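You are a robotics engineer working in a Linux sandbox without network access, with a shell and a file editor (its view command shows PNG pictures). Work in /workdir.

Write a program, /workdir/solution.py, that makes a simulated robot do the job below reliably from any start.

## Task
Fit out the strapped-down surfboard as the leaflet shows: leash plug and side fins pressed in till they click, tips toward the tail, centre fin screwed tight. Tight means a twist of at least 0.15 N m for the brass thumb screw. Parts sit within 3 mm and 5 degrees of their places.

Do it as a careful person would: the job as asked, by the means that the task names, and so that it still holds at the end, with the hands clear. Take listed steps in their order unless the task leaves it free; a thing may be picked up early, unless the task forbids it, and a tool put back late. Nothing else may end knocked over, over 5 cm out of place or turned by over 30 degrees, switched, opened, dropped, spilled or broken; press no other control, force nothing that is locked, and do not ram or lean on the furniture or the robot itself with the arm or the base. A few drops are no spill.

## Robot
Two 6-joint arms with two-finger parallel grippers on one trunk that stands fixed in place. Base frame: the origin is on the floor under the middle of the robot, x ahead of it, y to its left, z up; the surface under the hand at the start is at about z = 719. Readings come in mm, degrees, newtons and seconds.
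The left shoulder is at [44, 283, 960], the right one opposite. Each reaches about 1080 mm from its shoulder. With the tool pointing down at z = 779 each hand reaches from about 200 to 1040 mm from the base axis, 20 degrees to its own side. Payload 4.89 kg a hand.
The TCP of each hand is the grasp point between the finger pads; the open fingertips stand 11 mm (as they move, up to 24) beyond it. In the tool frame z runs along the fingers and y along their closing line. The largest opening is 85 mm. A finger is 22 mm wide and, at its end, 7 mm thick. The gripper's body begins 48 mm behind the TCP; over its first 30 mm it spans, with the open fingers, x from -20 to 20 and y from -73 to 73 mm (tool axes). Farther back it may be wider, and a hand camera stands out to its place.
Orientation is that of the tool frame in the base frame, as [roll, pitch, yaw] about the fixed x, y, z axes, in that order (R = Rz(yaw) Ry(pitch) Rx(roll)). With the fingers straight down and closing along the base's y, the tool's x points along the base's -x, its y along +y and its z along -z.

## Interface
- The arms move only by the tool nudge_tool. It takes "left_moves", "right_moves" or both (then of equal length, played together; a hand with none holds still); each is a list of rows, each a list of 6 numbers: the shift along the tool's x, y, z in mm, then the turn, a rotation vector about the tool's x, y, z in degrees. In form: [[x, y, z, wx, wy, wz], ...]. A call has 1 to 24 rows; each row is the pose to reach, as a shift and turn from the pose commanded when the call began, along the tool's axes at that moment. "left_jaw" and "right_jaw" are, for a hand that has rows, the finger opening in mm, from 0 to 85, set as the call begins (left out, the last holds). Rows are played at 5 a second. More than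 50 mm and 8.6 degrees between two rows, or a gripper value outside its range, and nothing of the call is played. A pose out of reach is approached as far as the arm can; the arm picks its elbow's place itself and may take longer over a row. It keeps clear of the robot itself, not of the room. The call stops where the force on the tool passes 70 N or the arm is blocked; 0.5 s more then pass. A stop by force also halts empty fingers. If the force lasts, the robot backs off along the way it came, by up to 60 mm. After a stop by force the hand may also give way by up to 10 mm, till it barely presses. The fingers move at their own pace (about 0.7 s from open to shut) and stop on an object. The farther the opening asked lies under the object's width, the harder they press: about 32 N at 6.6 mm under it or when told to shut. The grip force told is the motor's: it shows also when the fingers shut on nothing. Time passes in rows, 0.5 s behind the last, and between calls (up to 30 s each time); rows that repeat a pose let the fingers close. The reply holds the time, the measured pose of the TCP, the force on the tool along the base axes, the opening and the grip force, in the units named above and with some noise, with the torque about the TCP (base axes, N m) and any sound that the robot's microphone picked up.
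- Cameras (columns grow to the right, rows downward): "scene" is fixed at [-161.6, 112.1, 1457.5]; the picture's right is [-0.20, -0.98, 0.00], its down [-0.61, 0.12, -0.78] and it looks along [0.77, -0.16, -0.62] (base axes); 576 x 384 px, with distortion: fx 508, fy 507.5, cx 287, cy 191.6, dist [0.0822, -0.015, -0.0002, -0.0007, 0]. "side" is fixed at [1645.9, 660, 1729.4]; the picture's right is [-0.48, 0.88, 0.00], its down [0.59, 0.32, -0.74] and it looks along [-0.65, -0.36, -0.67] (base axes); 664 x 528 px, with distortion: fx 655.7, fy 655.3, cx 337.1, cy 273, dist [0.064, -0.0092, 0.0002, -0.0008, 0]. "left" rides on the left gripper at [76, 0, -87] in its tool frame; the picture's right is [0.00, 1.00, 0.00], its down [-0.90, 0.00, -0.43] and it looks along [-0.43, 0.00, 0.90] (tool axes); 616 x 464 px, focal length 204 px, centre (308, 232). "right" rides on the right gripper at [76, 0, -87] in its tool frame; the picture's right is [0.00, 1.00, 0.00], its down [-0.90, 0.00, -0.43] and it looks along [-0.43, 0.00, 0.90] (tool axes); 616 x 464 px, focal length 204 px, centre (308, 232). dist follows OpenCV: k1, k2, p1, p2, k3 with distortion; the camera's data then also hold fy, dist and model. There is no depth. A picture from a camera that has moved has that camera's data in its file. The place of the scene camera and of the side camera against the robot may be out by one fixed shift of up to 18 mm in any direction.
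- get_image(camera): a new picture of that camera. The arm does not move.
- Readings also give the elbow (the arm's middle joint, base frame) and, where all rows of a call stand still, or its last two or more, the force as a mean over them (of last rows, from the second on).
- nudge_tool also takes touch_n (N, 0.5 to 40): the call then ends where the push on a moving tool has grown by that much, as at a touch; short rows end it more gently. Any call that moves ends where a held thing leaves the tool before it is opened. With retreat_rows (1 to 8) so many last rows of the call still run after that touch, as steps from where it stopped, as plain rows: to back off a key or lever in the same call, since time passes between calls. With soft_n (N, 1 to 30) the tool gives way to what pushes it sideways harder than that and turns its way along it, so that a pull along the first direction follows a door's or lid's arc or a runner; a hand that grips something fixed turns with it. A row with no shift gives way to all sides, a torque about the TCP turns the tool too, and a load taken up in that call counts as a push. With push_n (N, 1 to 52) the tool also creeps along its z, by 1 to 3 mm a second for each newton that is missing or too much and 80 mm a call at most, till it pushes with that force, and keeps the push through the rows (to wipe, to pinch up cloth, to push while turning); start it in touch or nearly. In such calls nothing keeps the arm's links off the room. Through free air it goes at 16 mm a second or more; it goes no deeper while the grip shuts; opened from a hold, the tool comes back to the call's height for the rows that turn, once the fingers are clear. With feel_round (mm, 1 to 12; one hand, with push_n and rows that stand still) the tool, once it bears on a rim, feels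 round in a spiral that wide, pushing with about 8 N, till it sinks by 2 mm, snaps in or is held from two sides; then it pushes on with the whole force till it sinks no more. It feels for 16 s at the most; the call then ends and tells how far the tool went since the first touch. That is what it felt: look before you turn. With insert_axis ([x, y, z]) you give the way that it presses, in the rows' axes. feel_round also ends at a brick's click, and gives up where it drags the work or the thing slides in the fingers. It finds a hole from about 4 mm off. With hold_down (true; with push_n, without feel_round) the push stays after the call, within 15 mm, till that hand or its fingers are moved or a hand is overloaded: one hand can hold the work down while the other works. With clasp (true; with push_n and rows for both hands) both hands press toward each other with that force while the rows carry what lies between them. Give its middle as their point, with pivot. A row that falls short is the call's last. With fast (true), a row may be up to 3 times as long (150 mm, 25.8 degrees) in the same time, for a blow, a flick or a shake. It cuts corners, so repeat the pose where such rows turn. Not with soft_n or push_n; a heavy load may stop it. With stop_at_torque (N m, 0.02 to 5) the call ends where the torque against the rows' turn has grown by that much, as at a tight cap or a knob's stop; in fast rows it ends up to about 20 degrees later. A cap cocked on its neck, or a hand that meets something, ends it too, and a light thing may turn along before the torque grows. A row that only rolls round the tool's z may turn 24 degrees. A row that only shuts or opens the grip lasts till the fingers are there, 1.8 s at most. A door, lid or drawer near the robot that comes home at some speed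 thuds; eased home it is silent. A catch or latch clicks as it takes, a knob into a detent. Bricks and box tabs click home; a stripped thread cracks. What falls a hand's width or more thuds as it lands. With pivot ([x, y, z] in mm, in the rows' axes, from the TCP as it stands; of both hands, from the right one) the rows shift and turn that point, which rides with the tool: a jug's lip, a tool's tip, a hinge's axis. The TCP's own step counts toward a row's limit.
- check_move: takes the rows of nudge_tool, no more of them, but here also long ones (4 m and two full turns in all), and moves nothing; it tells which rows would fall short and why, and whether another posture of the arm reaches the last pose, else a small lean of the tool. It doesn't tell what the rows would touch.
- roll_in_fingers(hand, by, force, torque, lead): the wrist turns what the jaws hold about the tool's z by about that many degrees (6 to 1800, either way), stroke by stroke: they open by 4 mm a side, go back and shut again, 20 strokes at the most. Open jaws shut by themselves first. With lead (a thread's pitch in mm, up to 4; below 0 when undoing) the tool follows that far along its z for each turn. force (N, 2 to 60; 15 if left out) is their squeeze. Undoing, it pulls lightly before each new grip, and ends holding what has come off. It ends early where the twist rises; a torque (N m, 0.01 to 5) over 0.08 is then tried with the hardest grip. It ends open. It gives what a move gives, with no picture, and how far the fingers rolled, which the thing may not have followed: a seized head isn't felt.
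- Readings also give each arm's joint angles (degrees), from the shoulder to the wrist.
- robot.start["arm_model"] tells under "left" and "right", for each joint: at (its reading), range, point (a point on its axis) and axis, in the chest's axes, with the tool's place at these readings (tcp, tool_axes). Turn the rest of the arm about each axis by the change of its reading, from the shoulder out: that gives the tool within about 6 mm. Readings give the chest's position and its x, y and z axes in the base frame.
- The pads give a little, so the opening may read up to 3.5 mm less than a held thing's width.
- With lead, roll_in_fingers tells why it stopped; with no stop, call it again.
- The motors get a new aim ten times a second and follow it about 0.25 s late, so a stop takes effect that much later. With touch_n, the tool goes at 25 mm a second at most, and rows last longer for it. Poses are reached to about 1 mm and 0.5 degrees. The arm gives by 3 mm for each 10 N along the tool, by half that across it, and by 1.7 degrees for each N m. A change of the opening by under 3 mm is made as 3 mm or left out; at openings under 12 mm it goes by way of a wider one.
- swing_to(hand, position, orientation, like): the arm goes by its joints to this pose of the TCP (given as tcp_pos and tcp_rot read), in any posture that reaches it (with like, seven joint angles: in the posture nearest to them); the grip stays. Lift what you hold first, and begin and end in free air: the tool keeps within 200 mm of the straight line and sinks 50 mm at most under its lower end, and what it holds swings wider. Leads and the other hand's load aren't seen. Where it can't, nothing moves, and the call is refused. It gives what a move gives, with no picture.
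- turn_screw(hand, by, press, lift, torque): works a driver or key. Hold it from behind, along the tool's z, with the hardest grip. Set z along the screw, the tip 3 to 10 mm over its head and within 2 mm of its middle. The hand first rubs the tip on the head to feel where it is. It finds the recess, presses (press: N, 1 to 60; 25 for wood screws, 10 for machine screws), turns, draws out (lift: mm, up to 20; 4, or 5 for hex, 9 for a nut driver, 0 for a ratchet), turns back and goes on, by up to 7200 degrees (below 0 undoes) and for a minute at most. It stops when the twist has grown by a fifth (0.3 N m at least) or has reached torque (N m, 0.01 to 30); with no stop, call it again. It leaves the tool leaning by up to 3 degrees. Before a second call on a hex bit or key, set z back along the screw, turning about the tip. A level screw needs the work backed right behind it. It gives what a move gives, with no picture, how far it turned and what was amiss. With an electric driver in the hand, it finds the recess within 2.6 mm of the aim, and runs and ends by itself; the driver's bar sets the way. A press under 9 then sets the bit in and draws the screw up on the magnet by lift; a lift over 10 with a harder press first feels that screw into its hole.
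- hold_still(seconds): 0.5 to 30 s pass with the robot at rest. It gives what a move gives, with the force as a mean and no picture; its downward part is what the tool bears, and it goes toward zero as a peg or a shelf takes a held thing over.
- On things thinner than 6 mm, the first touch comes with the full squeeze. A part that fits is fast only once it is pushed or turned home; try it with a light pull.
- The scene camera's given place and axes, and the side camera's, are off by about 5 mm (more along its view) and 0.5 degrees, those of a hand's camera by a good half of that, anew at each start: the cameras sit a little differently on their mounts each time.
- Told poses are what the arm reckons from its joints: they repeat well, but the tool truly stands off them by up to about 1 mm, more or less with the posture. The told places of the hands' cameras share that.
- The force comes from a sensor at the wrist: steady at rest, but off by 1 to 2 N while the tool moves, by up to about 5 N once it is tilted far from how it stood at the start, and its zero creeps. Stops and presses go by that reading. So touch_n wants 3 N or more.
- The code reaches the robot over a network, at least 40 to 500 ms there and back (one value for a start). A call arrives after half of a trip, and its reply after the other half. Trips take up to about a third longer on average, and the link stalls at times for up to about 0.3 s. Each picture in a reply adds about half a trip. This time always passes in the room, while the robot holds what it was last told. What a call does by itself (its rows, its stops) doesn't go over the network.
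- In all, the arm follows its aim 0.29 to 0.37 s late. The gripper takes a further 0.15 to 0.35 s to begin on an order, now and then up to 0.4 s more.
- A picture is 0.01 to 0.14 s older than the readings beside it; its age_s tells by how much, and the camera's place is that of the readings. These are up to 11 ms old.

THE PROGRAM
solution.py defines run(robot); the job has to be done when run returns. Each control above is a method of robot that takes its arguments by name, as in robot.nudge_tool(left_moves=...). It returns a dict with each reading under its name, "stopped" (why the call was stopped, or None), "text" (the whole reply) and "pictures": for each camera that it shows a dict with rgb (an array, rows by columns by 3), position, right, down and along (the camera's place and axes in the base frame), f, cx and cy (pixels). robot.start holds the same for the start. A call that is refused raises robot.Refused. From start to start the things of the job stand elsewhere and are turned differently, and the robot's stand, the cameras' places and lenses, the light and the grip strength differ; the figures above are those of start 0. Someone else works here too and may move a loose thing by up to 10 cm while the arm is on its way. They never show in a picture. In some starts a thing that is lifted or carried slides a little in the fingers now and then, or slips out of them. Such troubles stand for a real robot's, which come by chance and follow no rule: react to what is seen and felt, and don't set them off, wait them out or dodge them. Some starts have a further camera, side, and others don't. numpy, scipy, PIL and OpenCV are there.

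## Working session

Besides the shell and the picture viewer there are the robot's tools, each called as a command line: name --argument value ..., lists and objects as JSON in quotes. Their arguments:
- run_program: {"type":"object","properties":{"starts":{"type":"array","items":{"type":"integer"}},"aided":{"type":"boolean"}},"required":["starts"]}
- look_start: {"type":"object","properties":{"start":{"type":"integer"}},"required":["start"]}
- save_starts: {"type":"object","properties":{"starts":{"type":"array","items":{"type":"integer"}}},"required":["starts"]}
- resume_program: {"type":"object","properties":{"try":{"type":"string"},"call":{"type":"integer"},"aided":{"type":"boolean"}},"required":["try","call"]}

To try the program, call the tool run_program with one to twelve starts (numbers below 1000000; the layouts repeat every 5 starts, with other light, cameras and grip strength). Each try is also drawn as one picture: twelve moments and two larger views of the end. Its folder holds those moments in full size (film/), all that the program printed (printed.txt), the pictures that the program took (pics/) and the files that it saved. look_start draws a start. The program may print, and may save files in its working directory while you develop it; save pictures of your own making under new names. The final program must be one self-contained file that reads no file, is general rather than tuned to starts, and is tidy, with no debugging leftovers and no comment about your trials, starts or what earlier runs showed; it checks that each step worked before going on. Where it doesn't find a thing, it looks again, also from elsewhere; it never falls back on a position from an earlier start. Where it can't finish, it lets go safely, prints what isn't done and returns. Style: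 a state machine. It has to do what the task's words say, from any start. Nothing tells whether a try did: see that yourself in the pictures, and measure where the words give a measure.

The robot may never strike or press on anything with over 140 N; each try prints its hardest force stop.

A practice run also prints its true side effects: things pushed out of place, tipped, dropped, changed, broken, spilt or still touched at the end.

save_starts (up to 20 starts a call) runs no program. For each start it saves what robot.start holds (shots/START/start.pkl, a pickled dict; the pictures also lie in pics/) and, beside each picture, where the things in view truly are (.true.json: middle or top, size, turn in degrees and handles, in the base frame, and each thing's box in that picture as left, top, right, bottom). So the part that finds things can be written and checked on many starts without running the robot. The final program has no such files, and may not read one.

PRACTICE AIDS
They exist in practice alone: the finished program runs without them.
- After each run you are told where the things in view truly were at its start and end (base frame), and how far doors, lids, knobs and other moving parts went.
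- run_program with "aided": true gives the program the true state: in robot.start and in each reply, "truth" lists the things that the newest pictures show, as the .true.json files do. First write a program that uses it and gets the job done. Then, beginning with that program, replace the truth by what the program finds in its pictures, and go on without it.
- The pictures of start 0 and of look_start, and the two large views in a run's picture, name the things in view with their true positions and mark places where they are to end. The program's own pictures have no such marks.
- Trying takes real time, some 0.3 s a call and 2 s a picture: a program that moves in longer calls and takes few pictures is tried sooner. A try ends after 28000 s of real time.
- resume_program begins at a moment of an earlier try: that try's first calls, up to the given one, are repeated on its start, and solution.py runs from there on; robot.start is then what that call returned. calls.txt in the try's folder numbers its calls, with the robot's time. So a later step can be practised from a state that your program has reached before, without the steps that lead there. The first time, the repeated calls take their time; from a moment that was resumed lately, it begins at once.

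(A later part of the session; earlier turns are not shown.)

```bash
cd /workdir && cat src/4_plan.py
```

```text
# ------------------------------------------------------------------------------ planning

# hold: the tool's pose in the part's frame.  The hand comes and goes along its z by `run_in`.
# Only a `firm` grip is used to press a fin home; one that `drags` bears on the part and never shuts.
Grip = namedtuple("Grip", "hold opening width run_in cost firm by_edges drags", defaults=[True, False, False])
# A pose at which a part is let go, in the board's frame, with its foot `sunk` into the board.
Place = namedtuple("Place", "pose sunk final cost", defaults=[0, False, 0])
Move = namedtuple("Move", "cost arm grip source place")
Step = namedtuple("Step", "name shape x y")
BRUSH = 3.5             # how far the balls round a hand may cut into something, where nothing else will do
LAST_RESORT = 5000      # what that costs


class Part:
    def __init__(self, shape, where, slot=None):
        self.shape, self.pose, self.slot = shape, where, slot
        self.first_pose = where
        self.suspects = []
        self.turn_seen = self.fastened = self.fitted = False


def leaflet(far):
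    """The steps in their order; of each pair of fins, the one beyond the centre fin comes first."""
    return [Step("leash plug", PLUG, 0, 0), Step("centre fin", TEAL, -113.1, 0), Step("thumb screw", SCREW, -201.1, 0),
            Step("far front fin", ORANGE, -300, 135 * far), Step("near front fin", ORANGE, -300, -135 * far),
            Step("far rear fin", YELLOW, -150, 110 * far), Step("near rear fin", YELLOW, -150, -110 * far)]


def face_grips(fin):
    """Pinches of the blade's middle or tip, leaning toward nose or tail, with the palm clear."""
    for firm, lean, turn in itertools.product((True, False), range(-60, 61, 5), (0, 180)):
        x, z, cost = (0.1, 0.62, 0) if firm else (0.34, 0.85, 220)
        hold = pose(x * fin.height, 0, z * fin.height, ry=lean) @ DOWN @ pose(rz=turn)
        edge = apply(inv(hold), fin.hull)
        back = max(0, -38 - edge[np.abs(edge[:, 0]) < 35, 2].min())
        run_in = 30 - edge[:, 2].min() - back
        yield Grip(hold @ pose(z=-back), 26, (1.5, 9.0), run_in, cost + abs(lean) + turn / 3, firm)


def edge_grips(fin):
    """Grips across the blade's chord from either side: a deep one, and some with the fingers' ends only."""
    opening, width = min(85, fin.chord_width + 22), (0.75 * fin.chord_width, 1.15 * fin.chord_width)
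    shallow = [(lean, 10 - fingertip(fin.chord_width), 300 + abs(lean - 55)) for lean in (30, 40, 50, 70, 90, 110, 130)]
    for (lean, depth, cost), side, turn in itertools.product([(50, 2, 150)] + shallow, (1, -1), (90, -90)):
        hold = fin.chord @ pose(rx=side * lean) @ DOWN @ pose(z=depth, rz=turn)
        yield Grip(hold, opening, width, 55 + depth, cost + 20 * (side * turn > 0), depth > 0, True)


def flat_grips(fin):
    """A blade that lies flat is too thin to pinch; so its tab or tongue is pinched, or the fingertips drag it."""
    tab, length, half = pose(z=-7), 2 * fin.half_tab, fin.thickness / 2
    kinds = [(tab, length - 18, length - 18, -half, 300)]
    kinds += [(fin.chord @ pose(z=-20, ry=turn), 28, 28, 0.5 - half, 400) for turn in (0, 60, 120)]
    if length < 75:
        kinds.append((tab, 85, length, half - 0.5, 300))
    if fin is TEAL:
        kinds.append((pose(-81, 0, -5, ry=90), 26, 6, half - 0.5, 300))
    for (frame, opening, width, bite, cost), lean, side, turn in itertools.product(
            kinds, (45, 65, 85, 125, 140), (1, -1), (90, -90)):
        corner = pose(0, side * 11 * np.sign(90 - lean), fingertip(width))
        hold = frame @ pose(y=side * bite, rx=side * lean) @ DOWN @ inv(corner) @ pose(rz=turn)
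        yield Grip(hold, opening, (width - 4, width + 4), 50, cost + abs(lean - 85), False, False, bite < 0)


def round_grips(shape):
    """Grips across the head from above, from aside or from below, with the fingertips off the ground."""
    tips = [(0, -13, 0), (10, -12.5, 0), (20, -11, 0), (30, -9, 1), (45, -7, 1.5), (65, -4.5, 4),
            (90, -shape.head / 2, 6), (115, -13.5, 4), (135, -9.5, 1.5), (150, -7, 1), (180, -4, 0)]
    for (lean, z, beyond), turn, flip in itertools.product(tips, range(0, 180, 30 if shape is PLUG else 180), (0, 180)):
        hold = pose(z=z, rz=turn) @ pose(ry=lean) @ DOWN @ pose(z=beyond - fingertip(24), rz=flip)
        yield Grip(hold, 38, (20.0, 27.0), 26, 2 * min(lean, 45) + turn / 6)


def grips_for(shape):
    if isinstance(shape, Fin):
        return [*face_grips(shape), *edge_grips(shape), *flat_grips(shape)]
    return list(round_grips(shape))


def alike(shape, where):
    """The poses that come to the same for a round part that stands on an end."""
    if isinstance(shape, Fin) or abs(where[2, 2]) < 0.9:
        return [where]
    return [where @ pose(rz=turn) for turn in range(0, 360, 180 if shape is PLUG and where[2, 2] > 0 else 20)]


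def laid_flat(fin, frame):
    """A fin on either face, with its chord across the origin of a level frame and its tip toward the frame's x."""
    return [frame @ pose(z=fin.thickness / 2, ry=90) @ pose(rz=side) @ inv(fin.chord) for side in (90, -90)]


def drag_path(fin, start, end):
    middle = pose(*fin.middle)
    return [row @ inv(middle) for row in rows_through([start @ middle, end @ middle], 15)]


class Bench:
    """What is known of the workplace, and the ways that the arms may take through it."""

    def __init__(self, arms, board):
        self.arms, self.board = arms, board
        self.rack = None
        self.table_edge = np.inf    # how far from the board's middle the table ends on the robot's side
        self.parts = []

    def stock_rack(self, rack, order):
        self.rack = rack
        self.parts = [Part(fin, rack @ pose(y=y), y) for y, fin in zip(RACK_SLOTS, order)]

    def find_table_edge(self, views):
        y = -self.far_side * STRAP_ANCHOR
        edge = line_edges((80, y, -BOARD_OVER_TABLE), (400, y, -BOARD_OVER_TABLE), (0, np.sign(y), 0), 4)
        fit = fit_pose([(view, edge, any_edge) for view in views], self.board, (0, 15, 0, 0, 0, 0), (10, 4, 2))
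        print('Edge', six(inv(self.board) @ fit.pose)[1], round(fit.share, 2), fit.count)  # DBG
        if fit.count > 60:
            self.table_edge = abs(y + (inv(self.board) @ fit.pose)[1, 3])

    def other(self, arm):
        return self.arms[1 - self.arms.index(arm)]

    @property
    def table(self):
        return self.board[2, 3] - BOARD_OVER_TABLE

    @property
    def far_side(self):
        return -np.sign(inv(self.board)[1, 3])

    def outside(self, points):
        """How far points lie outside the table, the board and the rack, seen from above."""
        x, y, _ = np.moveaxis(apply(inv(self.board), points), -1, 0)
        table = -self.far_side * y - self.table_edge
        board = np.maximum(np.abs(y) - np.interp(x, *BOARD_PLAN), x - BOARD_PLAN[0][-1])
        x, y, _ = np.moveaxis(apply(inv(self.rack), points), -1, 0)
        return table, board, np.max([RACK_PLAN[0][0] - x, x - RACK_PLAN[0][1], np.abs(y) - RACK_PLAN[1][1]], axis=0)

    def ground(self, points):
        """The points of the board, the rack or the table under these."""
        _, off_board, off_rack = self.outside(points)
        on_board = (off_board < 0) & (points[..., 2] > self.board[2, 3] - BOARD_THICKNESS)
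        height = np.select([on_board, off_rack < 0], [self.board[2, 3], self.rack[2, 3] - 1], self.table)
        return points * (1, 1, 0) + height[..., None] * UP

    def mask(self, view, sought, point):
        """Hides the other parts in a view, where they could cover or be taken for the one sought at a point."""
        eye = view.camera[:3, 3]
        for part in self.parts:
            nearer = norm(apply(part.pose, part.shape.middle) - eye) < norm(point - eye)
            if part is not sought and (nearer or part.shape is sought.shape or isinstance(sought.shape, Round)):
                view.hide(apply(part.pose, part.shape.crown), 2)
        return view

    def fit_loose(self, views, shape, guess, **options):
        fit = fit_loose_fin if isinstance(shape, Fin) else fit_loose_round
        return fit(views, shape, guess, self.ground(apply(guess, shape.balance))[2], **options)

    def over_mouth(self, point):
        offsets = np.abs(apply(inv(self.board), point)[:2] - FLANGES[:, :2])
        return np.all(offsets < FLANGES[:, 2:] / 2 - 5, axis=1).any() or self.outside(point)[2] < 0

    def find(self, views, shape, point, half, hunches):
        """The best fit for a part that lies anyhow within `half` of a point, or else at one of these poses."""
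        def judged(guess):
            fit = self.fit_loose(views, shape, guess)
            middle = apply(fit.pose, shape.middle)
            over = apply(fit.pose, shape.hull)[:, 2].min() - self.ground(middle)[2]
            lowest = -5 if isinstance(shape, Round) and not self.over_mouth(middle) else -26
            painted = paint_share(views, shape, fit.pose, 0.8 * shape.crown + 0.2 * shape.middle) > 0.3
            return fit if fit.count > 50 and painted and not -60 < over < lowest else fit._replace(share=0.0)

        if len(views) < 2:
            return Fit(hunches[0], 0.0, 0)
        ground = self.ground(level_grid(placed(self.board, point), half, 3))
        fits = [judged(hunch) for hunch in hunches]
        if isinstance(shape, Fin):
            fits += map(judged, fin_poses(views, shape, ground, self.board))
        else:
            spots = round_spots(views, shape, ground)
            fits += [judged(where) for spot in spots[:3] for where in resting_poses(shape, spot, shape.rests)]
            if len(spots) and best_of(fits).share < 0.8:
                cocked = best_of(map(judged, resting_poses(shape, spots[0], COCKED)))
                fits.append(judged(judged(cocked.pose).pose))
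        for fit in sorted(fits, key=lambda fit: -fit.count * (2 - 1 / max(fit.share, 0.01)))[:3]: print('    fit', round(fit.share, 2), fit.count, six(inv(self.board) @ fit.pose), round(tilt(fit.pose)))  # DBG
        return best_of(fits)

    def clearance(self, balls, ignore, arms):
        """The least room from balls to the table, board, rack, leaflet, all parts but one and these arms."""
        centres = balls[:, :3]
        x, y, z = apply(inv(self.board), centres).T
        off_table, off_board, off_rack = self.outside(centres)
        before_leaflet = 185 + 0.35 * z - self.far_side * y
        rooms = [np.clip(off_table, z + BOARD_OVER_TABLE, z + BOARD_OVER_TABLE + 14),
                 np.max([off_board, z, -BOARD_THICKNESS - z], axis=0),
                 np.maximum(off_rack, centres[:, 2] - self.rack[2, 3] + 1),
                 np.max([before_leaflet, z - 185, -130 - x], axis=0)]
        hulls = np.vstack([apply(where, part.shape.hull)
                           for part in self.parts if part is not ignore for where in [part.pose] + part.suspects])
        rooms.append(cKDTree(hulls, balanced_tree=False).query(centres)[0] - 3)
        for others in (arm.balls for arm in arms):
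            rooms.append(np.min(norm(centres[:, None] - others[:, :3], axis=2) - others[:, 3], axis=1))
        return np.min(np.min(rooms, axis=0) - balls[:, 3])

    def room(self, arm, tools, opening, part=None, held=None, alone=False):
        """The least room round the arm, and round the part if it is held and may sag, at these poses."""
        balls = [arm.posture(tool, opening).balls for tool in tools]
        if held is not None:
            sag = UP * (12 if isinstance(part.shape, Fin) else 0)
            balls += [np.insert(apply(tool @ held, part.shape.hull) - sag, 3, 3, axis=1) for tool in tools]
        return self.clearance(np.vstack(balls), part, [] if alone else [self.other(arm)])

    def way_over(self, arm, corners, floor, margin, room):
        """The lowest way over a line of poses that keeps above a floor; None if there is none."""
        stations = corners[:1]
        for corner in corners[1:]:
            stations += arm.sweep(stations[-1], corner)
        line = stations[:1] + rows_through(stations, 28)

        def lifted(tool, height):
            return arm.within_reach(raised(tool, height - tool[2, 3]), 2)

        heights = np.r_[line[0][2, 3], np.full(len(line) - 2, floor), line[-1][2, 3]]
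        for i, tool in enumerate(line):
            while (lack := margin - room([lifted(tool, heights[i])])) > 0:
                heights[i] += max(lack, 6)
                if heights[i] > floor + 500:
                    return None
        heights = np.minimum(np.maximum.accumulate(heights), np.maximum.accumulate(heights[::-1])[::-1])
        way = [*map(lifted, line, ndimage.maximum_filter(heights, 3)), corners[-1]]
        rows = rows_through(corners[:1] + way, 28)
        clear = room(rows) > min(0, room(corners[:1]) - 1, max(-10, room(corners[-1:]) - 1))
        return way if clear and all(arm.reaches(row, 0, 0) for row in rows[2:]) else None

    def route(self, arm, goal, opening, part=None, held=None):
        """A clear way to a pose, or None.  A part is carried low and along the fins, so that it could not fall far."""
        def room(tools):
            return self.room(arm, tools, opening, part, held)

        def risk(way):
            points = np.array([tool[:3, 3] for tool in [start] + way])
            drops = (points - self.ground(points))[:, 2]
            return norm(np.diff(points, axis=0), axis=1) @ (20 + drops[1:] - min(drops[0], drops[-1]))

        def over(tool, x, y):
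            return placed(tool, apply(self.board, (x, y, 0)))

        def drawn_in(tool):
            return pose(*140 * unit((arm.base - tool[:3, 3]) * (1, 1, 0))) @ tool

        def ways(detours, floors, margin):
            for floor, detour in itertools.product(floors, detours):
                if way := self.way_over(arm, [start, *detour, goal], floor, margin, room):
                    yield way

        start = arm.aim
        low, high = sorted((start[2, 3], goal[2, 3]))
        if held is not None:
            (x, y, _), (goal_x, goal_y, _) = apply(inv(self.board), [start[:3, 3], goal[:3, 3]])
            lanes = [[over(goal, min(x, 140), lane), over(goal, goal_x, lane)] for lane in (goal_y, -95, -60, 60, 95)]
            lanes += [[over(start, min(x, 160), y), *lane] for lane in lanes]
            if best := min(ways([[], *lanes], [low], 13), key=risk, default=None):
                return best
        detours = [[], [drawn_in(goal)], [drawn_in(start)], [drawn_in(start), drawn_in(goal)],
                   [arm.upright(arm.base + (520, 0, 140))]]
        sidesteps = [[pose(*way) @ start] for way in ring_edges((0, 0, 0), 90, 6)[:, 0]]
        return next(itertools.chain(ways(detours, (high, low), 20), ways(sidesteps, [low], 3)), None)

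    def lookout(self, arms, point, wishes, taken, nearest, part):
        """An arm and a free pose with a plain sight of a point, from near a direction wished and from none taken."""
        options = []
        for distance, slant, bearing, side in itertools.product(
                nearest + np.arange(0, 200, 60), (55, 40, 22), range(0, 360, 20), (1, -1)):
            frame = placed(self.board, point) @ pose(rz=bearing)
            eye = apply(frame @ pose(rx=side * slant), UP * distance)
            tool = placed(frame @ pose(rx=side * max(0, slant - 38)) @ DOWN, eye)
            tool = tool @ pose(*-CAMERA + (distance / 6, 0, 0))
            astray = np.arccos(min(1, np.max(unit(np.array(wishes)) @ unit(eye - point))))
            options += [(astray + distance / 300 + np.dot(gap(arm.aim, tool), (1 / 2000, 1 / 400)), arm, tool)
                        for arm in arms if all(other @ unit(eye - point) < 0.93 for other in taken)]
        for _, arm, tool in sorted(options, key=lambda option: option[0]):
            if arm.reaches(tool, 12) and self.room(arm, [tool], 85) > 24:
                sight = np.linspace(point, apply(tool, CAMERA), 20)[2:]
                if self.clearance(np.insert(sight, 3, 5, axis=1), part, [self.other(arm)]) > 0 and self.route(arm, tool, 85):
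                    return arm, tool
        return None

    def places(self, step, part):
        """A part's own place, then those from which it can be taken anew, by another grip or hand.

        The plug is keyed; so one that has toppled is first to be stood on the board, where its bar shows.
        """
        shape, far = step.shape, self.far_side
        sunk = shape.depth - shape.standing
        places = [Place(pose(step.x, step.y, shape.standing), sunk, True)]
        if isinstance(shape, Round):
            lying = [Place(where) for where in resting_poses(shape, np.array([step.x - 80, -55 * far, -1]), shape.rests)
                     if apply(where, shape.hull)[:, 2].min() > -4]
            return lying if shape is PLUG and not part.turn_seen else places + lying
        if step.y * far > 0:
            places.append(Place(pose(step.x, -step.y, shape.standing), sunk))
        places.append(Place(inv(self.board) @ part.first_pose, sunk))
        if shape is not TEAL:
            places += [Place(place.pose @ pose(rz=180), sunk) for place in places]
        frames = [edge @ pose(x=17) for edge in self.edges()]
        frames += [pose(-310, 70 * far, rz=turn) @ pose(x=20) for turn in range(0, 360, 60)]
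        lying = [Place(where, cost=150 * self.off_table(apply(frame, (60, 0, 0))))
                 for frame in frames for where in laid_flat(shape, frame)]
        if abs(part.pose[2, 1]) > 0.85:
            flat = inv(self.board) @ self.flattened(shape, part.pose) @ pose(*shape.middle)
            lying += [Place(flat @ pose(x, 0, z, ry=turn) @ pose(*-shape.middle))
                      for x, z, turn in itertools.product((-60, 0, 60), (-90, -40, 50), (-70, 0, 70))]
        return places + [place for place in lying if self.elbow_room(part, [self.board @ place.pose]) > 2]

    def edges(self):
        """Level frames on the edges of the board, the table and the rack, with x pointing outward."""
        far = self.far_side
        rail = np.array([(x, -far * np.interp(x, *BOARD_PLAN)) for x in range(-410, 0, 65)])
        edges = [pose(*(a + b) / 2, rz=heading(b - a) - 90 * far) for a, b in zip(rail, rail[1:])]
        if self.table_edge < np.inf:
            edges += [pose(x, -far * self.table_edge, -BOARD_OVER_TABLE, rz=-90 * far) for x in (100, 150)]
        return edges + [inv(self.board) @ self.rack @ pose(x, y, -1, rz=180 * (x < 0))
                        for x in RACK_PLAN[0] for y in (-60, -20, 20, 60)]

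    def off_table(self, point):
        """Whether a point in the board's frame may have no table under it."""
        return -self.far_side * point[1] > self.table_edge or apply(inv(self.rack) @ self.board, point)[0] > 90

    def flattened(self, fin, where):
        """The pose in which a leaning fin would lie flat on what is under its tab."""
        return fin.flattened(where, self.ground(apply(where, -UP * fin.depth))[2])

    def elbow_room(self, part, poses, height=8):
        """The least room beside a fin that lies flat at these poses, at this height over it."""
        points = np.vstack([apply(where, part.shape.hull) for where in poses]) + height * UP
        return self.clearance(np.insert(points, 3, 3, axis=1), part, [])

    def drag_cost(self, part, start, end):
        """What it costs to drag a part from pose to pose; infinite unless it lies flat, is borne and meets nothing.

        A fin that is propped up may be drawn off what lies under it.
        """
        fin = part.shape
        if isinstance(fin, Round) or start[2, 1] * end[2, 1] < 0.85 or abs(self.flattened(fin, start) - end)[2, 3] > 3:
            return np.inf
        path = drag_path(fin, start, end)
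        borne = np.array([apply(where, [fin.balance, (-fin.half_tab, 0, -7), (fin.half_tab, 0, -7)])
                          for where in [start] + path])
        floors = np.array([self.table, self.board[2, 3], self.rack[2, 3]])
        overhang = self.outside(borne)[np.abs(floors - end[2, 3]).argmin()].max(axis=1)
        height = 8 if abs(start[2, 1]) > 0.999 else 22
        clear = self.elbow_room(part, path[1:] + [end], height) > min(0, self.elbow_room(part, [start], height))
        return 5 * len(path) if clear and overhang.max() <= max(-6, overhang[0]) else np.inf

    def lift_off(self, shape, where):
        """The poses through which a part is taken up; one at or under the board's edge is first drawn out."""
        hull = apply(where, shape.hull)
        if hull[:, 2].min() < self.board[2, 3] - BOARD_THICKNESS and self.outside(hull)[1].min() < 10:
            ways = self.board[:3, 0], -self.far_side * self.board[:3, 1], self.far_side * self.board[:3, 1]
            for distance, way in itertools.product(range(20, 200, 10), ways):
                if self.outside(hull + distance * way)[1].min() > 25:
                    return [pose(*out * way + up * UP) @ where for out, up in ((0, 5), (distance, 5), (distance, 26))]
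        return [raised(where, 26)]

    def strain(self, arm, grip, part, poses):
        """What it costs in reach and room to grip a part at the first pose and hold it at the others; or infinite."""
        tools = [where @ grip.hold for where in poses]
        if tools[0][2, 2] > 0.1 or not arm.reaches(tools[0], 2):
            return np.inf
        shut = self.room(arm, tools, np.mean(grip.width), part, alone=True)
        if shut < -BRUSH:
            return np.inf
        coming = [tools[0] @ pose(z=-grip.run_in * share) for share in (0, 0.5, 1)]
        slack, roll, ease, _ = zip(*map(arm.posture, coming + tools[1:]))
        room = self.room(arm, coming, grip.opening, part, alone=True)
        if room < -BRUSH or min(slack) < 2 or min(ease) < 1:
            return np.inf
        brushes = min(room, shut) < 0
        return 2 * max(0, 14 - slack[-1]) + 4 * max(0, 6 - room) + abs(roll[-1]) / 20 + LAST_RESORT * brushes

    def plan(self, part, places, shunned=(), in_hand=None):
        """The first move of the cheapest chain of moves that brings a part to the first of these places.

        shunned: poses of the tool at which grasps have failed; in_hand: the arm and grip that hold it now.
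        """
        holds = list(itertools.product(self.arms, grips_for(part.shape))) + [in_hand] * bool(in_hand)
        prices = np.array([200 + grip.cost for _, grip in holds])

        def strains(where, failed=()):
            poses = alike(part.shape, where)
            table = np.array([[self.strain(arm, grip, part, lift)
                               + sum(80 * np.exp(-gap(lift[0] @ grip.hold, tool)[1] / 30) for tool in failed)
                               for arm, grip in holds]
                              for lift in ([each] + self.lift_off(part.shape, each) for each in poses)])
            return table.min(axis=0), np.array(poses)[table.argmin(axis=0)]

        def drags(start):
            costs = [self.drag_cost(part, start, self.board @ place.pose) for place in places]
            return np.where([grip.drags for _, grip in holds], np.c_[costs], 0)

        here, sources = strains(part.pose, shunned)
        if in_hand:
            here = np.r_[np.full(len(holds) - 1, np.inf), 0]
        there, targets = map(np.array, zip(*(strains(self.board @ place.pose) for place in places)))
        there += [[place.cost / 2] for place in places]
        hops = np.min(there[:, None] + there + prices + [drags(self.board @ place.pose) for place in places], axis=2)
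        to_go = np.r_[0, np.full(len(places) - 1, np.inf)]
        for _ in places:
            to_go = np.minimum(to_go, np.min(hops + to_go, axis=1))
        costs = here + prices + drags(part.pose) + there + to_go[:, None]
        i, j = np.unravel_index(costs.argmin(), costs.shape)
        return Move(costs[i, j], *holds[j], sources[j], places[i]._replace(pose=inv(self.board) @ targets[i, j]))
```

```bash
cd /workdir && sed -n 1,330p src/5_job.py
```

```text
# ------------------------------------------------------------------------- state machine

class State(Enum):
    SURVEY = auto()
    CALIBRATE = auto()
    STUDY_RACK = auto()
    CHOOSE = auto()
    LOCATE = auto()
    DRAG = auto()
    GRASP = auto()
    CARRY = auto()
    SET_DOWN = auto()
    ENTER = auto()
    PRESS_FIN = auto()
    PRESS_PLUG = auto()
    TIGHTEN = auto()
    INSPECT = auto()
    RECOVER = auto()
    SHOW = auto()
    SEARCH = auto()
    GIVE_UP = auto()
    FINISH = auto()
    DONE = auto()


FASTENING = {PLUG: State.PRESS_PLUG, SCREW: State.TIGHTEN}
SETBACKS_PER_STEP = 10
ROUNDS_PER_STEP = 16
SEARCH_AREAS = ((140, -40, 30), (-150, 0, 30), (30, -20, -75), (350, -70, 30),
                (-420, 0, 30), (140, 200, 30), (-150, -190, -75))


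def search_pattern(shape):
    """The offsets at which a part's foot is tried, the nearest first."""
    if isinstance(shape, Fin):
        offsets = itertools.product((0, 1.6, -1.6), np.arange(-4, 5) * 0.7)
    else:
        offsets = [(1.1 * (i + j / 2), 0.95 * j) for i, j in itertools.product(range(-3, 4), repeat=2)]
    return sorted((offset for offset in offsets if norm(offset) < 3.4), key=norm)


class Job:
    """Each state is the method of its name; it returns the next state or raises Trouble."""

    def __init__(self, robot):
        self.link = Link(robot)
        self.arms = [Arm(self.link, name) for name in ("left", "right")]
        self.bench = None
        self.todo = leaflet(1)
        self.setbacks = self.rounds = 0
        self.shunned = []
        self.arm = self.part = self.grip = self.place = None
        self.site = None    # the board's pose as the working hand finds it round the place
        self.held = None    # the part's pose in the tool frame
        self.clicks = 0     # how many had been heard before the part was entered

    def run(self):
        state = State.SURVEY
        while state is not State.DONE:
            try:
                state = getattr(self, state.name.lower())()
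            except Trouble as trouble:
                print(f"{state.name}: {trouble}")
                state = self.after_trouble_in(state)
        print("Not done: " + ", ".join(step.name for step in self.todo) if self.todo else "All parts are fitted.")

    def after_trouble_in(self, state):
        self.setbacks += 1
        if state is State.FINISH:
            return State.DONE
        if state is State.GIVE_UP:
            return State.FINISH
        if self.setbacks > SETBACKS_PER_STEP:
            return State.GIVE_UP
        return state if self.part is None else State.RECOVER

    # ---- moves that several states share

    def way_to(self, arm, goal, *load):
        way = self.bench.route(arm, goal, *load)
        if way is None:
            raise Trouble(f"there is no clear way for the {arm.name} arm")
        return way

    def travel(self, arm, goal, jaw):
        """Takes an empty hand to a pose; while a part is astray, it feels its way down."""
        way = self.way_to(arm, goal, max(jaw, arm.opening))
        if self.part and self.part.suspects:
            arm.glide(*way[:-1], jaw=jaw)
            arm.glide(goal, step=10, touch=8)
        else:
            arm.glide(*way, jaw=jaw)

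    def park(self, arm):
        rest = arm.upright(arm.base + (390, arm.side * 180, 140))
        if gap(arm.aim, rest)[0] > 20:
            self.travel(arm, rest, arm.opening)

    def look_from(self, arm, tool, jaw=85):
        if self.held is None:
            self.park(self.bench.other(arm))
        self.travel(arm, tool, jaw)
        return arm.look()

    def look_at(self, point, frame, bearings, slant, nearest):
        """Yields a free hand's view of a point for each choice of bearings in a level frame, if there is one."""
        arms = [arm for arm in self.arms if self.held is None or arm is not self.arm]
        taken = []
        for choice in bearings:
            wishes = [(frame @ pose(rz=bearing) @ pose(ry=slant))[:3, 2] for bearing in choice]
            if lookout := self.bench.lookout(arms, point, wishes, taken, nearest, self.part):
                view = self.look_from(*lookout)
                taken.append(unit(view.camera[:3, 3] - point))
                yield view

    def holding(self):
        return self.held is not None and self.grip.width[0] < self.arm.opening < self.grip.width[1]

    def check_hold(self):
        if not self.holding():
            raise Trouble(f"the {self.part.shape.name} is not in the fingers")

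    def lift(self, height):
        self.arm.glide(self.arm.within_reach(raised(self.arm.aim, height), 1), step=5)

    def bring(self, tool):
        """Carries the held part to a pose of the tool."""
        arm = self.arm
        self.park(self.bench.other(arm))
        arm.glide(*self.way_to(arm, arm.within_reach(tool, 2), arm.opening, self.part, self.held), step=30)
        self.check_hold()

    def let_go(self):
        arm = self.arm
        self.part.pose, self.held = arm.tool @ self.held, None
        arm.set_jaw(self.grip.opening)
        arm.glide(arm.within_reach(arm.aim @ pose(z=-self.grip.run_in), 1), step=12)

    def tool_for(self, depth, offset=(0, 0)):
        """The pose of the tool that has the held part's foot this deep at its place."""
        return self.site @ pose(*offset, self.place.sunk - depth) @ self.place.pose @ inv(self.held)

    def foot(self):
        """The offset and the depth of the held part's foot at its place."""
        offset = apply(inv(self.site) @ self.arm.tool @ self.held - self.place.pose, -UP * self.part.shape.depth)
        return offset[:2], self.place.sunk - offset[2]

    def bear_down(self, enough):
        """Presses harder step by step, keeping the tool over one spot, till enough() or 50 N; then eases off."""
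        arm = self.arm
        spot = arm.tool[:3, 3]
        for _ in range(30):
            drift = (arm.tool[:3, 3] - spot)[:2] * (arm.force[2] > 6)
            arm.move(pose(*(-0.6 * drift), -2.5) @ arm.aim, step=1.3)
            print('   press', (arm.tool[:3, 3] - spot) @ self.site[:3, :3], 'tool over mouth', round(arm.tool[2, 3] - self.site[2, 3], 1), 'F', arm.force @ self.site[:3, :3], arm.opening)  # DBG
            done = enough()
            if done or arm.force[2] > 50:
                break
        arm.move(placed(arm.aim, (*spot[:2], arm.tool[2, 3])), step=4)
        return done

    # ---- finding the work

    def survey(self):
        """Finds the board and the rack roughly, in the first pictures or else from other places."""
        arms = {arm.name: arm for arm in self.arms}
        pictures = self.link.robot.start["pictures"]
        if self.setbacks:
            for arm in self.arms:
                out = (380 + 90 * (self.setbacks % 3), arm.side * (-80 + 160 * (self.setbacks % 2)), 220)
                tool = arm.upright(arm.base + out)
                arm.glide(raised(arm.aim, max(0, tool[2, 3] - arm.aim[2, 3])), tool)
            pictures = {name: self.link.call("get_image", camera=name)["pictures"][name] for name in pictures}
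        views = [View(picture, arms.get(name)) for name, picture in pictures.items()]
        fits = [fit for fit in (find_board(view, self.arms[0].base[2] - 150) for view in views) if fit]
        if not fits:
            raise Trouble("the board's fin boxes are not in sight")
        bench = Bench(self.arms, max(fits, key=lambda fit: fit.count).pose)
        for view in views:
            view.balance(bench.board)
        around = bench.board @ pose(100, 0, RACK_OVER_TABLE - BOARD_OVER_TABLE)
        rack, order, score = find_rack(views, around, 450, 6, range(-180, 180, 10))
        print('survey', len(fits), score, six(inv(bench.board) @ rack))  # DBG
        if score < 0.15:
            raise Trouble("the rack of fins is not in sight")
        bench.stock_rack(rack, order)
        self.bench, self.todo = bench, leaflet(bench.far_side)
        return State.CALIBRATE

    def calibrate(self):
        """Finds each hand camera's true seat, and the board's pose, from views of the flanges."""
        bench = self.bench
        boards = {}
        for arm in sorted(self.arms, key=lambda arm: -norm(arm.base - bench.rack[:3, 3])):
            over = apply(bench.board, (-140 + 10 * self.setbacks, -30 * bench.far_side, 170 + 5 * self.setbacks))
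            middle = arm.within_reach(placed(DOWN, over), 35)[:3, 3]
            tools = [arm.upright(middle - UP * drop, roll)
                     for drop, roll in ((0, -50), (0, 120), (115, 120), (115, 30), (115, -60))]
            tools += [arm.upright(middle - UP * 170) @ pose(rx=lean) @ pose(z=-130) for lean in (-28, 28)]
            views = [self.look_from(arm, arm.within_reach(tool, 15)) for tool in tools]
            first = find_board(views[0], bench.board[2, 3]) or find_board(views[1], bench.board[2, 3])
            mount, fit = fit_mount(views, first.pose if first else bench.board)
            print(arm.name, six(mount).round(2), round(fit.share, 2), fit.count, six(fit.pose).round(2))  # DBG
            if fit.share < 0.8 or fit.count < 600:
                raise Trouble(f"the {arm.name} camera's views of the board do not agree")
            arm.mount, arm.calibrated, bench.board = mount, True, fit.pose
            arm.gains = views[1].balance(bench.board)
            boards[arm] = fit.pose
        bench.board = between(*boards.values(), 0.5)
        for arm, board in boards.items():
            arm.bias = apply(board - bench.board, (-140, 0, 0))
            arm.aim = pose(*-arm.bias) @ arm.aim
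        return State.STUDY_RACK

    def study_rack(self):
        """Finds the rack, its fins, the plug and the screw from close above."""
        bench = self.bench
        arm = min(self.arms, key=lambda arm: norm(arm.base - bench.rack[:3, 3]))
        around = placed(bench.board, (*bench.rack[:2, 3], bench.table + RACK_OVER_TABLE))
        tools = [around @ pose(-20 - 10 * self.setbacks, y, 190 + 15 * self.setbacks) @ DOWN for y in (-120, 0, 110)]
        tools = [arm.rolled(tool, np.clip(arm.posture(tool).roll, -150, 150)) for tool in tools]
        views = [self.look_from(arm, arm.within_reach(tool, 15)) for tool in tools]
        rack, order, score = find_rack(views, around, 90 + 30 * self.setbacks, 3, range(-180, 180, 4))
        fit = fit_rack(views, rack, dict(zip(RACK_SLOTS, order)), (6, 6, 0.3, 0, 0, 2), (7, 4, 2))
        print(arm.name, 'rack', score, six(inv(rack) @ fit.pose), fit.share, six(inv(bench.board) @ fit.pose))  # DBG
        if score < 0.15 or fit.share < 0.55:
            raise Trouble("the fins in the rack are not made out")
        bench.stock_rack(fit.pose, order)
        bench.find_table_edge(views)
        for view, part in itertools.product(views, bench.parts):
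            view.hide(apply(part.pose, part.shape.crown), 2)
        for shape in (PLUG, SCREW):
            found = bench.find(views, shape, bench.rack[:3, 3], 240, [bench.rack @ pose(*RACK_SCREW)])
            bench.parts.append(Part(shape, found.pose))
        self.setbacks = 0
        return State.CHOOSE

    # ---- fetching

    @property
    def seat(self):
        """Where the present step's part ends, in the board's frame."""
        step = self.todo[0]
        return pose(step.x, step.y, step.shape.seated)

    def stands_in(self):
        """Whether the plug or the screw stands in its mouth, a loose plug with its bar along the board."""
        shape, offset = self.part.shape, inv(self.bench.board @ self.seat) @ self.part.pose
        turned = shape is PLUG and offset[2, 3] > 8 and abs(wrap(heading(offset[:3, 0]), 180)) > 3
        inside = norm(offset[:2, 3]) < 3 and offset[2, 3] + shape.seated < shape.standing + 3 and tilt(offset) < 10
        return isinstance(shape, Round) and inside and not turned

    def choose(self):
        """Ticks off a step whose part is home; else picks the part, arm, grip and place for the next move."""
        if not self.todo:
            return State.FINISH
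        bench, step = self.bench, self.todo[0]
        parts = [part for part in bench.parts if part.shape is step.shape and not part.fitted]
        parts = [part for part in parts if part.slot is None] or parts
        self.part = parts[0]
        offset = inv(bench.board @ self.seat) @ self.part.pose
        if self.part.fastened and norm(offset[:3, 3]) < 3 and tilt(offset) < 4:
            self.part.fitted, self.setbacks, self.rounds, self.shunned = True, 0, 0, []
            self.todo.pop(0)
            return State.CHOOSE
        self.rounds += 1
        if self.rounds > ROUNDS_PER_STEP:
            return State.GIVE_UP
        if self.stands_in():
            return FASTENING[step.shape]
        self.part.turn_seen = tilt(self.part.pose) < 3
        for allowed in (1, 2, 6, None):
            plans = [(bench.plan(part, bench.places(step, part)[:allowed], self.shunned), part) for part in parts]
            move, self.part = min(plans, key=lambda plan: plan[0].cost)
            if move.cost < (LAST_RESORT if allowed else np.inf):
                _, self.arm, self.grip, self.part.pose, self.place = move
                print(step.name, self.arm.name, 'cost', round(move.cost), 'slot', self.part.slot, 'grip', six(self.grip.hold @ DOWN), self.grip.firm, 'to', six(self.place.pose), self.place.final)  # DBG
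                return State.LOCATE
        raise Trouble(f"no hand can bring the {step.shape.name} to its place")

    def locate(self):
        """Brings the open hand up to the part and sees where that is now."""
        arm, grip, part, bench = self.arm, self.grip, self.part, self.bench
        self.shunned.append(part.pose @ grip.hold)
        ready = grip.hold @ pose(z=-grip.run_in)
        if isinstance(part.shape, Round):
            views = []
            for height in (65, 0):
                tool = arm.within_reach(raised(part.pose @ ready, height), 1)
                views.append(self.look_from(arm, tool, grip.opening))
                fit = bench.fit_loose(views, part.shape, part.pose, height_known=True)
                print('  located', six(inv(part.pose) @ fit.pose), round(fit.share, 2), expect(part, fit.pose), truth_of(part))  # DBG
                if fit.share < 0.55:
                    raise Trouble(f"the {part.shape.name} is no longer where it was")
                part.pose = fit.pose
        else:
            view = self.look_from(arm, part.pose @ ready, grip.opening)
            if part.slot is not None:
                stock = {other.slot: other.shape for other in bench.parts if other.slot is not None}
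                fit = fit_rack([view], bench.rack, stock, (1, 1, 0.3, 0, 0, 0.2), (3, 2))
                print('  located', six(inv(part.pose) @ fit.pose @ pose(y=part.slot)), round(fit.share, 2), fit.count)  # DBG
                part.pose = fit.pose @ pose(y=part.slot)
            elif tilt(part.pose) > 60 and face_in_sight(view, part.shape, part.pose):
                fit = fit_part([view], part.shape, part.pose, (2, 2, 0, 0, 0, 2), (5, 3, 2), pose(*part.pose[:3, 3]))
                print('  located', six(inv(part.pose) @ fit.pose), round(fit.share, 2), fit.count)  # DBG
                if fit.share < 0.45:
                    raise Trouble(f"the {part.shape.name} is no longer where it was")
                part.pose = fit.pose
        return State.DRAG if grip.drags else State.GRASP

    def drag(self):
        """Bears on a flat fin's tab with the fingertips and slides it toward its place, as far as the arm can go."""
        arm, grip, part, bench = self.arm, self.grip, self.part, self.bench
        path = drag_path(part.shape, part.pose, bench.board @ self.place.pose)
        path = [part.pose, *itertools.takewhile(lambda where: bench.strain(arm, grip, part, [where]) < np.inf, path)]
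        arm.glide(raised(part.pose @ grip.hold, 4), step=5, touch=6)
        part.pose = path[-1]
        arm.move(*(raised(bench.flattened(part.shape, where) @ grip.hold, -3) for where in path[:1] * 3 + path), step=8)
        print('  dragged', len(path), arm.force, arm.opening)  # DBG
        self.lift(50)
        return State.SEARCH

    def grasp(self):
        """Shuts the fingers on the part and lifts it clear."""
        arm, grip, part = self.arm, self.grip, self.part
        self.held, part.slot = inv(grip.hold), None
        if not arm.move(part.pose @ grip.hold, step=5, touch=6):
            print('  touched', six(inv(arm.tool) @ part.pose @ grip.hold), arm.force)  # DBG
```

```bash
cd /workdir && sed -n 331,600p src/5_job.py
```

```text
            if gap(arm.tool, part.pose @ grip.hold)[0] > 6:
                raise Trouble(f"the hand met something at the {part.shape.name}")
            arm.move(placed(arm.aim, arm.tool[:3, 3] + 0.5 * UP), step=3)
        offset = six(inv(arm.tool) @ part.pose @ grip.hold)
        self.held = pose(*(offset * (1, 0, 1, 0, 1, 0))) @ self.held
        arm.set_jaw(0)
        print('  shut', arm.opening, arm.read('gripper_force'), arm.force, six(inv(arm.aim) @ arm.tool))  # DBG
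        self.check_hold()
        self.shunned.pop()
        part.fastened = False
        lift_off = self.bench.lift_off(part.shape, arm.aim @ self.held)
        arm.glide(*(arm.within_reach(where @ inv(self.held), 1) for where in lift_off), step=5)
        return State.CARRY

    def carry(self):
        """Brings the part over its place, and sees where exactly that is."""
        arm, shape, bench = self.arm, self.part.shape, self.bench
        self.site = bench.board
        self.bring(self.tool_for(-40))
        arm.glide(self.tool_for(-20), step=5, touch=5)
        view = arm.look()
        self.check_hold()
        if self.grip.by_edges:
            fit = fit_part([view], shape, arm.tool @ self.held, (3, 1, 2, 0.5, 4, 0.3), (8, 4, 2))
            print('  in hand', six(inv(arm.tool @ self.held) @ fit.pose), round(fit.share, 2))  # DBG
            self.held = inv(arm.tool) @ fit.pose
        print('  expect', expect(self.part, arm.tool @ self.held), arm.opening, truth_of(self.part, arm.tool @ self.held))  # DBG
        if not self.place.sunk:
            return State.SET_DOWN
        view.hide(apply(arm.tool @ self.held, shape.hull), 2)
        self.site = board_near(view, bench.board, self.place.pose)
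        if shape is SCREW:
            hole = ring_edges((*self.seat[:2, 3], -1.5), 2.3, 24)
            fit = fit_pose([(view, hole, any_edge)], self.site, (1, 0.5, 0, 0, 0, 0), (3, 2))
            print('  hole', six(inv(self.site) @ fit.pose), round(fit.share, 2), fit.count)  # DBG
            self.site = fit.pose
        return State.ENTER

    def set_down(self):
        """Lays the part on the board, to take it anew."""
        self.arm.move(self.tool_for(-4), step=3, touch=4)
        self.arm.move(self.tool_for(0), step=0.8, touch=3)
        self.let_go()
        return State.SEARCH

    # ---- fitting

    def probe(self, offset, rim):
        """Moves the held part to an offset just over the rim and feels down.  False if walls keep it from that offset."""
        arm, shape = self.arm, self.part.shape
        if not arm.move(self.tool_for(rim - 1.5, offset), step=2, touch=4, rest=3) or norm(arm.force[:2]) > 2.2:
            return norm(offset) == 0 or norm(arm.force[:2]) < 1.2 * abs(arm.force[2])
        arm.settle()
        if not arm.move(self.tool_for(rim + shape.entry + 2, offset), step=0.8, touch=3, rest=3):
            if isinstance(shape, Round):
                arm.move(raised(arm.aim, -2.5), step=1, rest=3)    # a light push lets the chamfer guide it
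        return True

    def enter(self):
        """Lowers the part's foot into the mouth; where it meets the rim, it is tried a little beside."""
        arm, shape = self.arm, self.part.shape
        self.clicks, rim = self.link.clicks(), 0.0
        for offset in search_pattern(shape):
            walled_in = not self.probe(offset, rim)
            self.check_hold()
            at, sunk = self.foot()
            print('   aim', np.array(offset), 'at', at, round(sunk, 1), 'F', arm.force @ self.site[:3, :3], walled_in)  # DBG
            if walled_in or sunk > min(rim, rim / 2) + shape.entry:
                break
            rim = sunk
            if rim < (-2.5 if isinstance(shape, Fin) else -12):
                raise Trouble(f"the {shape.name} touches too early")
            arm.move(self.tool_for(rim - 1, offset), step=3, rest=0)
        else:
            raise Trouble(f"the {shape.name} does not go in")
        self.site = pose(*0.2 * arm.force[:2]) @ self.site @ pose(*at)
        arm.move(self.tool_for(sunk + 0.5), rest=3)
        if isinstance(shape, Fin):
            return State.PRESS_FIN
        self.let_go()
        return FASTENING[shape]

    def press_fin(self):
        """Presses a side fin till it clicks and the centre fin till it bottoms; one to be taken anew is only stood in."""
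        arm, part = self.arm, self.part
        home = self.place.final and self.grip.firm
        clicks = self.clicks + (home and part.shape is not TEAL)
        arm.move(self.tool_for(11), step=2, touch=5, rest=3)
        print('   deep', self.foot(), arm.force)  # DBG
        if not self.bear_down(lambda: self.link.clicks() >= clicks and arm.force[2] > (12 if home else 1.5)):
            raise Trouble(f"the {part.shape.name} did not go home")
        part.fastened = home
        self.let_go()
        return State.INSPECT

    def measure(self, view, where):
        """Sees how the part sits in its mouth, which leaves it little play but in height.  False if it is not made out."""
        bench, part, shape = self.bench, self.part, self.part.shape
        self.site = board_near(view, bench.board, where)
        play = (2, 0.3, 3, 0.3, 3, 0) if isinstance(shape, Fin) else (0.3, 0.3, 3, 0, 0, 0)
        home = self.site @ where
        fit = best_of(fit_part([view], shape, raised(home, rise), play, (6, 3, 2), floor=home[2, 3] - shape.seated)
                      for rise in (shape.standing - shape.seated, 0))
        if shape is PLUG:
            fit = fit._replace(pose=fit.pose @ pose(rz=bar_turn([view], fit.pose)))
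        print('  sits', shape.name, six(inv(home) @ fit.pose), round(fit.share, 2), fit.count, 'paint', round(paint_share([view], shape, fit.pose, shape.core), 2), view.arm.name, six(inv(fit.pose) @ view.camera)[:3], truth_of(part, fit.pose))  # DBG
        made_out = fit.share > 0.55 and fit.count > 20 and paint_share([view], shape, fit.pose, shape.core) > 0.2
        if made_out:
            part.pose = bench.board @ inv(self.site) @ fit.pose
        return made_out

    def stand_over(self):
        """Sets the hand that reaches best upright over the plug or screw, and sees how that stands."""
        shape = self.part.shape
        tool = self.bench.board @ pose(*self.seat[:2, 3], shape.standing + fingertip(36) + 10) @ DOWN
        self.arm = max(self.arms, key=lambda arm: min(8, arm.posture(tool).slack) + (arm is self.arm))
        if not self.measure(self.look_from(self.arm, tool, 36), self.seat):
            raise Trouble(f"the {shape.name} does not stand in its place")

    def press_plug(self):
        """Presses the plug with the shut fingers till it clicks and lies low."""
        self.stand_over()
        if not self.stands_in():
            return State.CHOOSE
        arm = self.arm
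        home = self.site @ self.seat @ pose(z=fingertip(0)) @ DOWN
        arm.set_jaw(0)
        arm.move(raised(home, -5), step=1, touch=3)
        self.bear_down(lambda: self.link.clicks() > self.clicks and arm.force[2] > 20)
        self.part.fastened = arm.tool[2, 3] - home[2, 3] < 2
        print('   proud', arm.tool[2, 3] - home[2, 3])  # DBG
        self.lift(40)
        if not self.part.fastened:
            raise Trouble("the leash plug did not go home")
        return State.INSPECT

    def tighten(self):
        """Rolls the screw in the fingers till the twist is well over what counts as tight."""
        self.stand_over()
        if not self.stands_in():
            return State.CHOOSE
        arm = self.arm
        arm.glide(self.site @ self.seat @ pose(z=fingertip(24) - 4.2) @ DOWN, step=4, touch=5)
        for _ in range(6):
            stopped = self.link.call("roll_in_fingers", hand=arm.name, by=720, force=20, torque=0.25, lead=0.4)["stopped"]
            print('   roll', self.link.readings.get('fingers rolled'), stopped, arm.tool[2, 3] - self.site[2, 3], arm.force)  # DBG
            if stopped:
                break
        self.part.fastened = "rose to the torque" in str(stopped)
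        arm.reset_aim()
        self.lift(25)
        if not self.part.fastened:
            raise Trouble("the thumb screw did not come tight")
        return State.INSPECT

    def inspect(self):
        """Looks at the part from aside, and from other sides if need be, to measure how it sits in its mouth."""
        bench, part = self.bench, self.part
        where = self.seat if part.fastened else self.place.pose
        part.pose = bench.board @ where
        middle = apply(part.pose, part.shape.core).mean(axis=0)
        if not any(self.measure(view, where) for view in self.look_at(middle, bench.board, ((90, -90), (60,), (-120,)), 55, 170)):
            raise Trouble(f"the {part.shape.name} is not seen in its place")
        return State.CHOOSE

    # ---- setbacks and the end

    def recover(self):
        """Frees the hand after a setback, and has the part looked at anew, in the fingers or where it lies."""
        self.link.call("hold_still", seconds=2)
        for arm in self.arms:
            arm.reset_aim()
        if self.holding():
            return State.SHOW
        if self.held is not None:
            self.let_go()
        return State.SEARCH

    def show(self):
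        """Has the other hand's camera look at the held part, to learn how it now sits in the fingers."""
        arm, part, shape, bench = self.arm, self.part, self.part.shape, self.bench
        foot = apply(arm.tool @ self.held, -UP * shape.depth)
        self.lift(max(5, 45 - (foot - bench.ground(foot))[2]))
        part.pose = arm.tool @ self.held
        open_side = pose(rz=heading(arm.tool[:3, 1]) + 90 * (arm.opening > 15))
        views = list(self.look_at(apply(part.pose, -UP * 25), open_side, ((25, 205), (-25, 155)), 55, 170))
        for view in views:
            view.hide_hand(arm)
        views.append(arm.look())
        self.check_hold()
        play = (8, 3, 8, 4, 8, 4) if self.grip.by_edges else (8, 0, 8, 0, 8, 0)
        sags, reaches = (range(0, 70, 15), (18, 12, 6, 3, 2)) if isinstance(shape, Fin) else ((0, 4, 8), (6, 3, 2))
        fit = best_of(fit_part(views, shape, raised(arm.tool @ pose(ry=turn) @ self.held, -sag), play, reaches, arm.tool)
                      for sag in sags for turn in (0, -15, 15))
        print('  shown', six(inv(part.pose) @ fit.pose), round(fit.share, 2), fit.count, len(views), expect(part, fit.pose), truth_of(part, fit.pose))  # DBG
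        if fit.share < 0.5:
            raise Trouble(f"the {shape.name} is not made out in the fingers")
        self.held = inv(arm.tool) @ fit.pose
        self.grip = self.grip._replace(hold=inv(self.held), firm=self.grip.firm and gap(part.pose, fit.pose)[0] < 25)
        self.place = bench.plan(part, bench.places(self.todo[0], part), in_hand=(arm, self.grip)).place
        return State.CARRY

    def search(self):
        """Seeks the part from three sides, round its last place and then all over; a find is confirmed from close by."""
        bench, part, shape = self.bench, self.part, self.part.shape

        def find_round(point, half, slant, nearest):
            views = [bench.mask(view, part, point)
                     for view in self.look_at(point, bench.board, ((110,), (0,), (-110,)), slant, nearest)]
            fit = bench.find(views, shape, point, half, [part.suspects[-1], part.first_pose, bench.board @ self.seat])
            print('  found' if half > 100 else 'Found', shape.name, round(fit.share, 2), fit.count, apply(inv(bench.board) @ fit.pose, shape.middle).round(), expect(part, fit.pose), truth_of(part, fit.pose))  # DBG
            part.suspects += [fit.pose] * (fit.share > 0.45)
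            return fit.share

        part.slot, part.suspects = None, part.suspects + [part.pose]
        last = np.r_[part.pose[:2, 3], bench.board[2, 3] + 30]
        for point in (last, *apply(bench.board, np.multiply(SEARCH_AREAS, (1, bench.far_side, 1)))):
            if find_round(point, 270, 30, 290) > 0.45:
                if find_round(apply(part.suspects[-1], shape.middle), 60, 42, 170) > 0.62:
                    part.pose, part.suspects = part.suspects[-1], []
                    return State.CHOOSE
        print(f"The {shape.name} is nowhere to be seen.")
        return State.GIVE_UP

    def give_up(self):
        """Lowers what is still held till it rests on something, and lets go."""
        if self.holding():
            self.arm.move(raised(self.arm.aim, self.bench.table - self.arm.aim[2, 3]), step=4, touch=4)
        if self.held is not None:
            self.let_go()
        return State.FINISH

    def finish(self):
        """Takes both hands clear of the work."""
        for arm in self.arms if self.bench else ():
            self.park(arm)
        return State.DONE


def run(robot):
    Job(robot).run()
```

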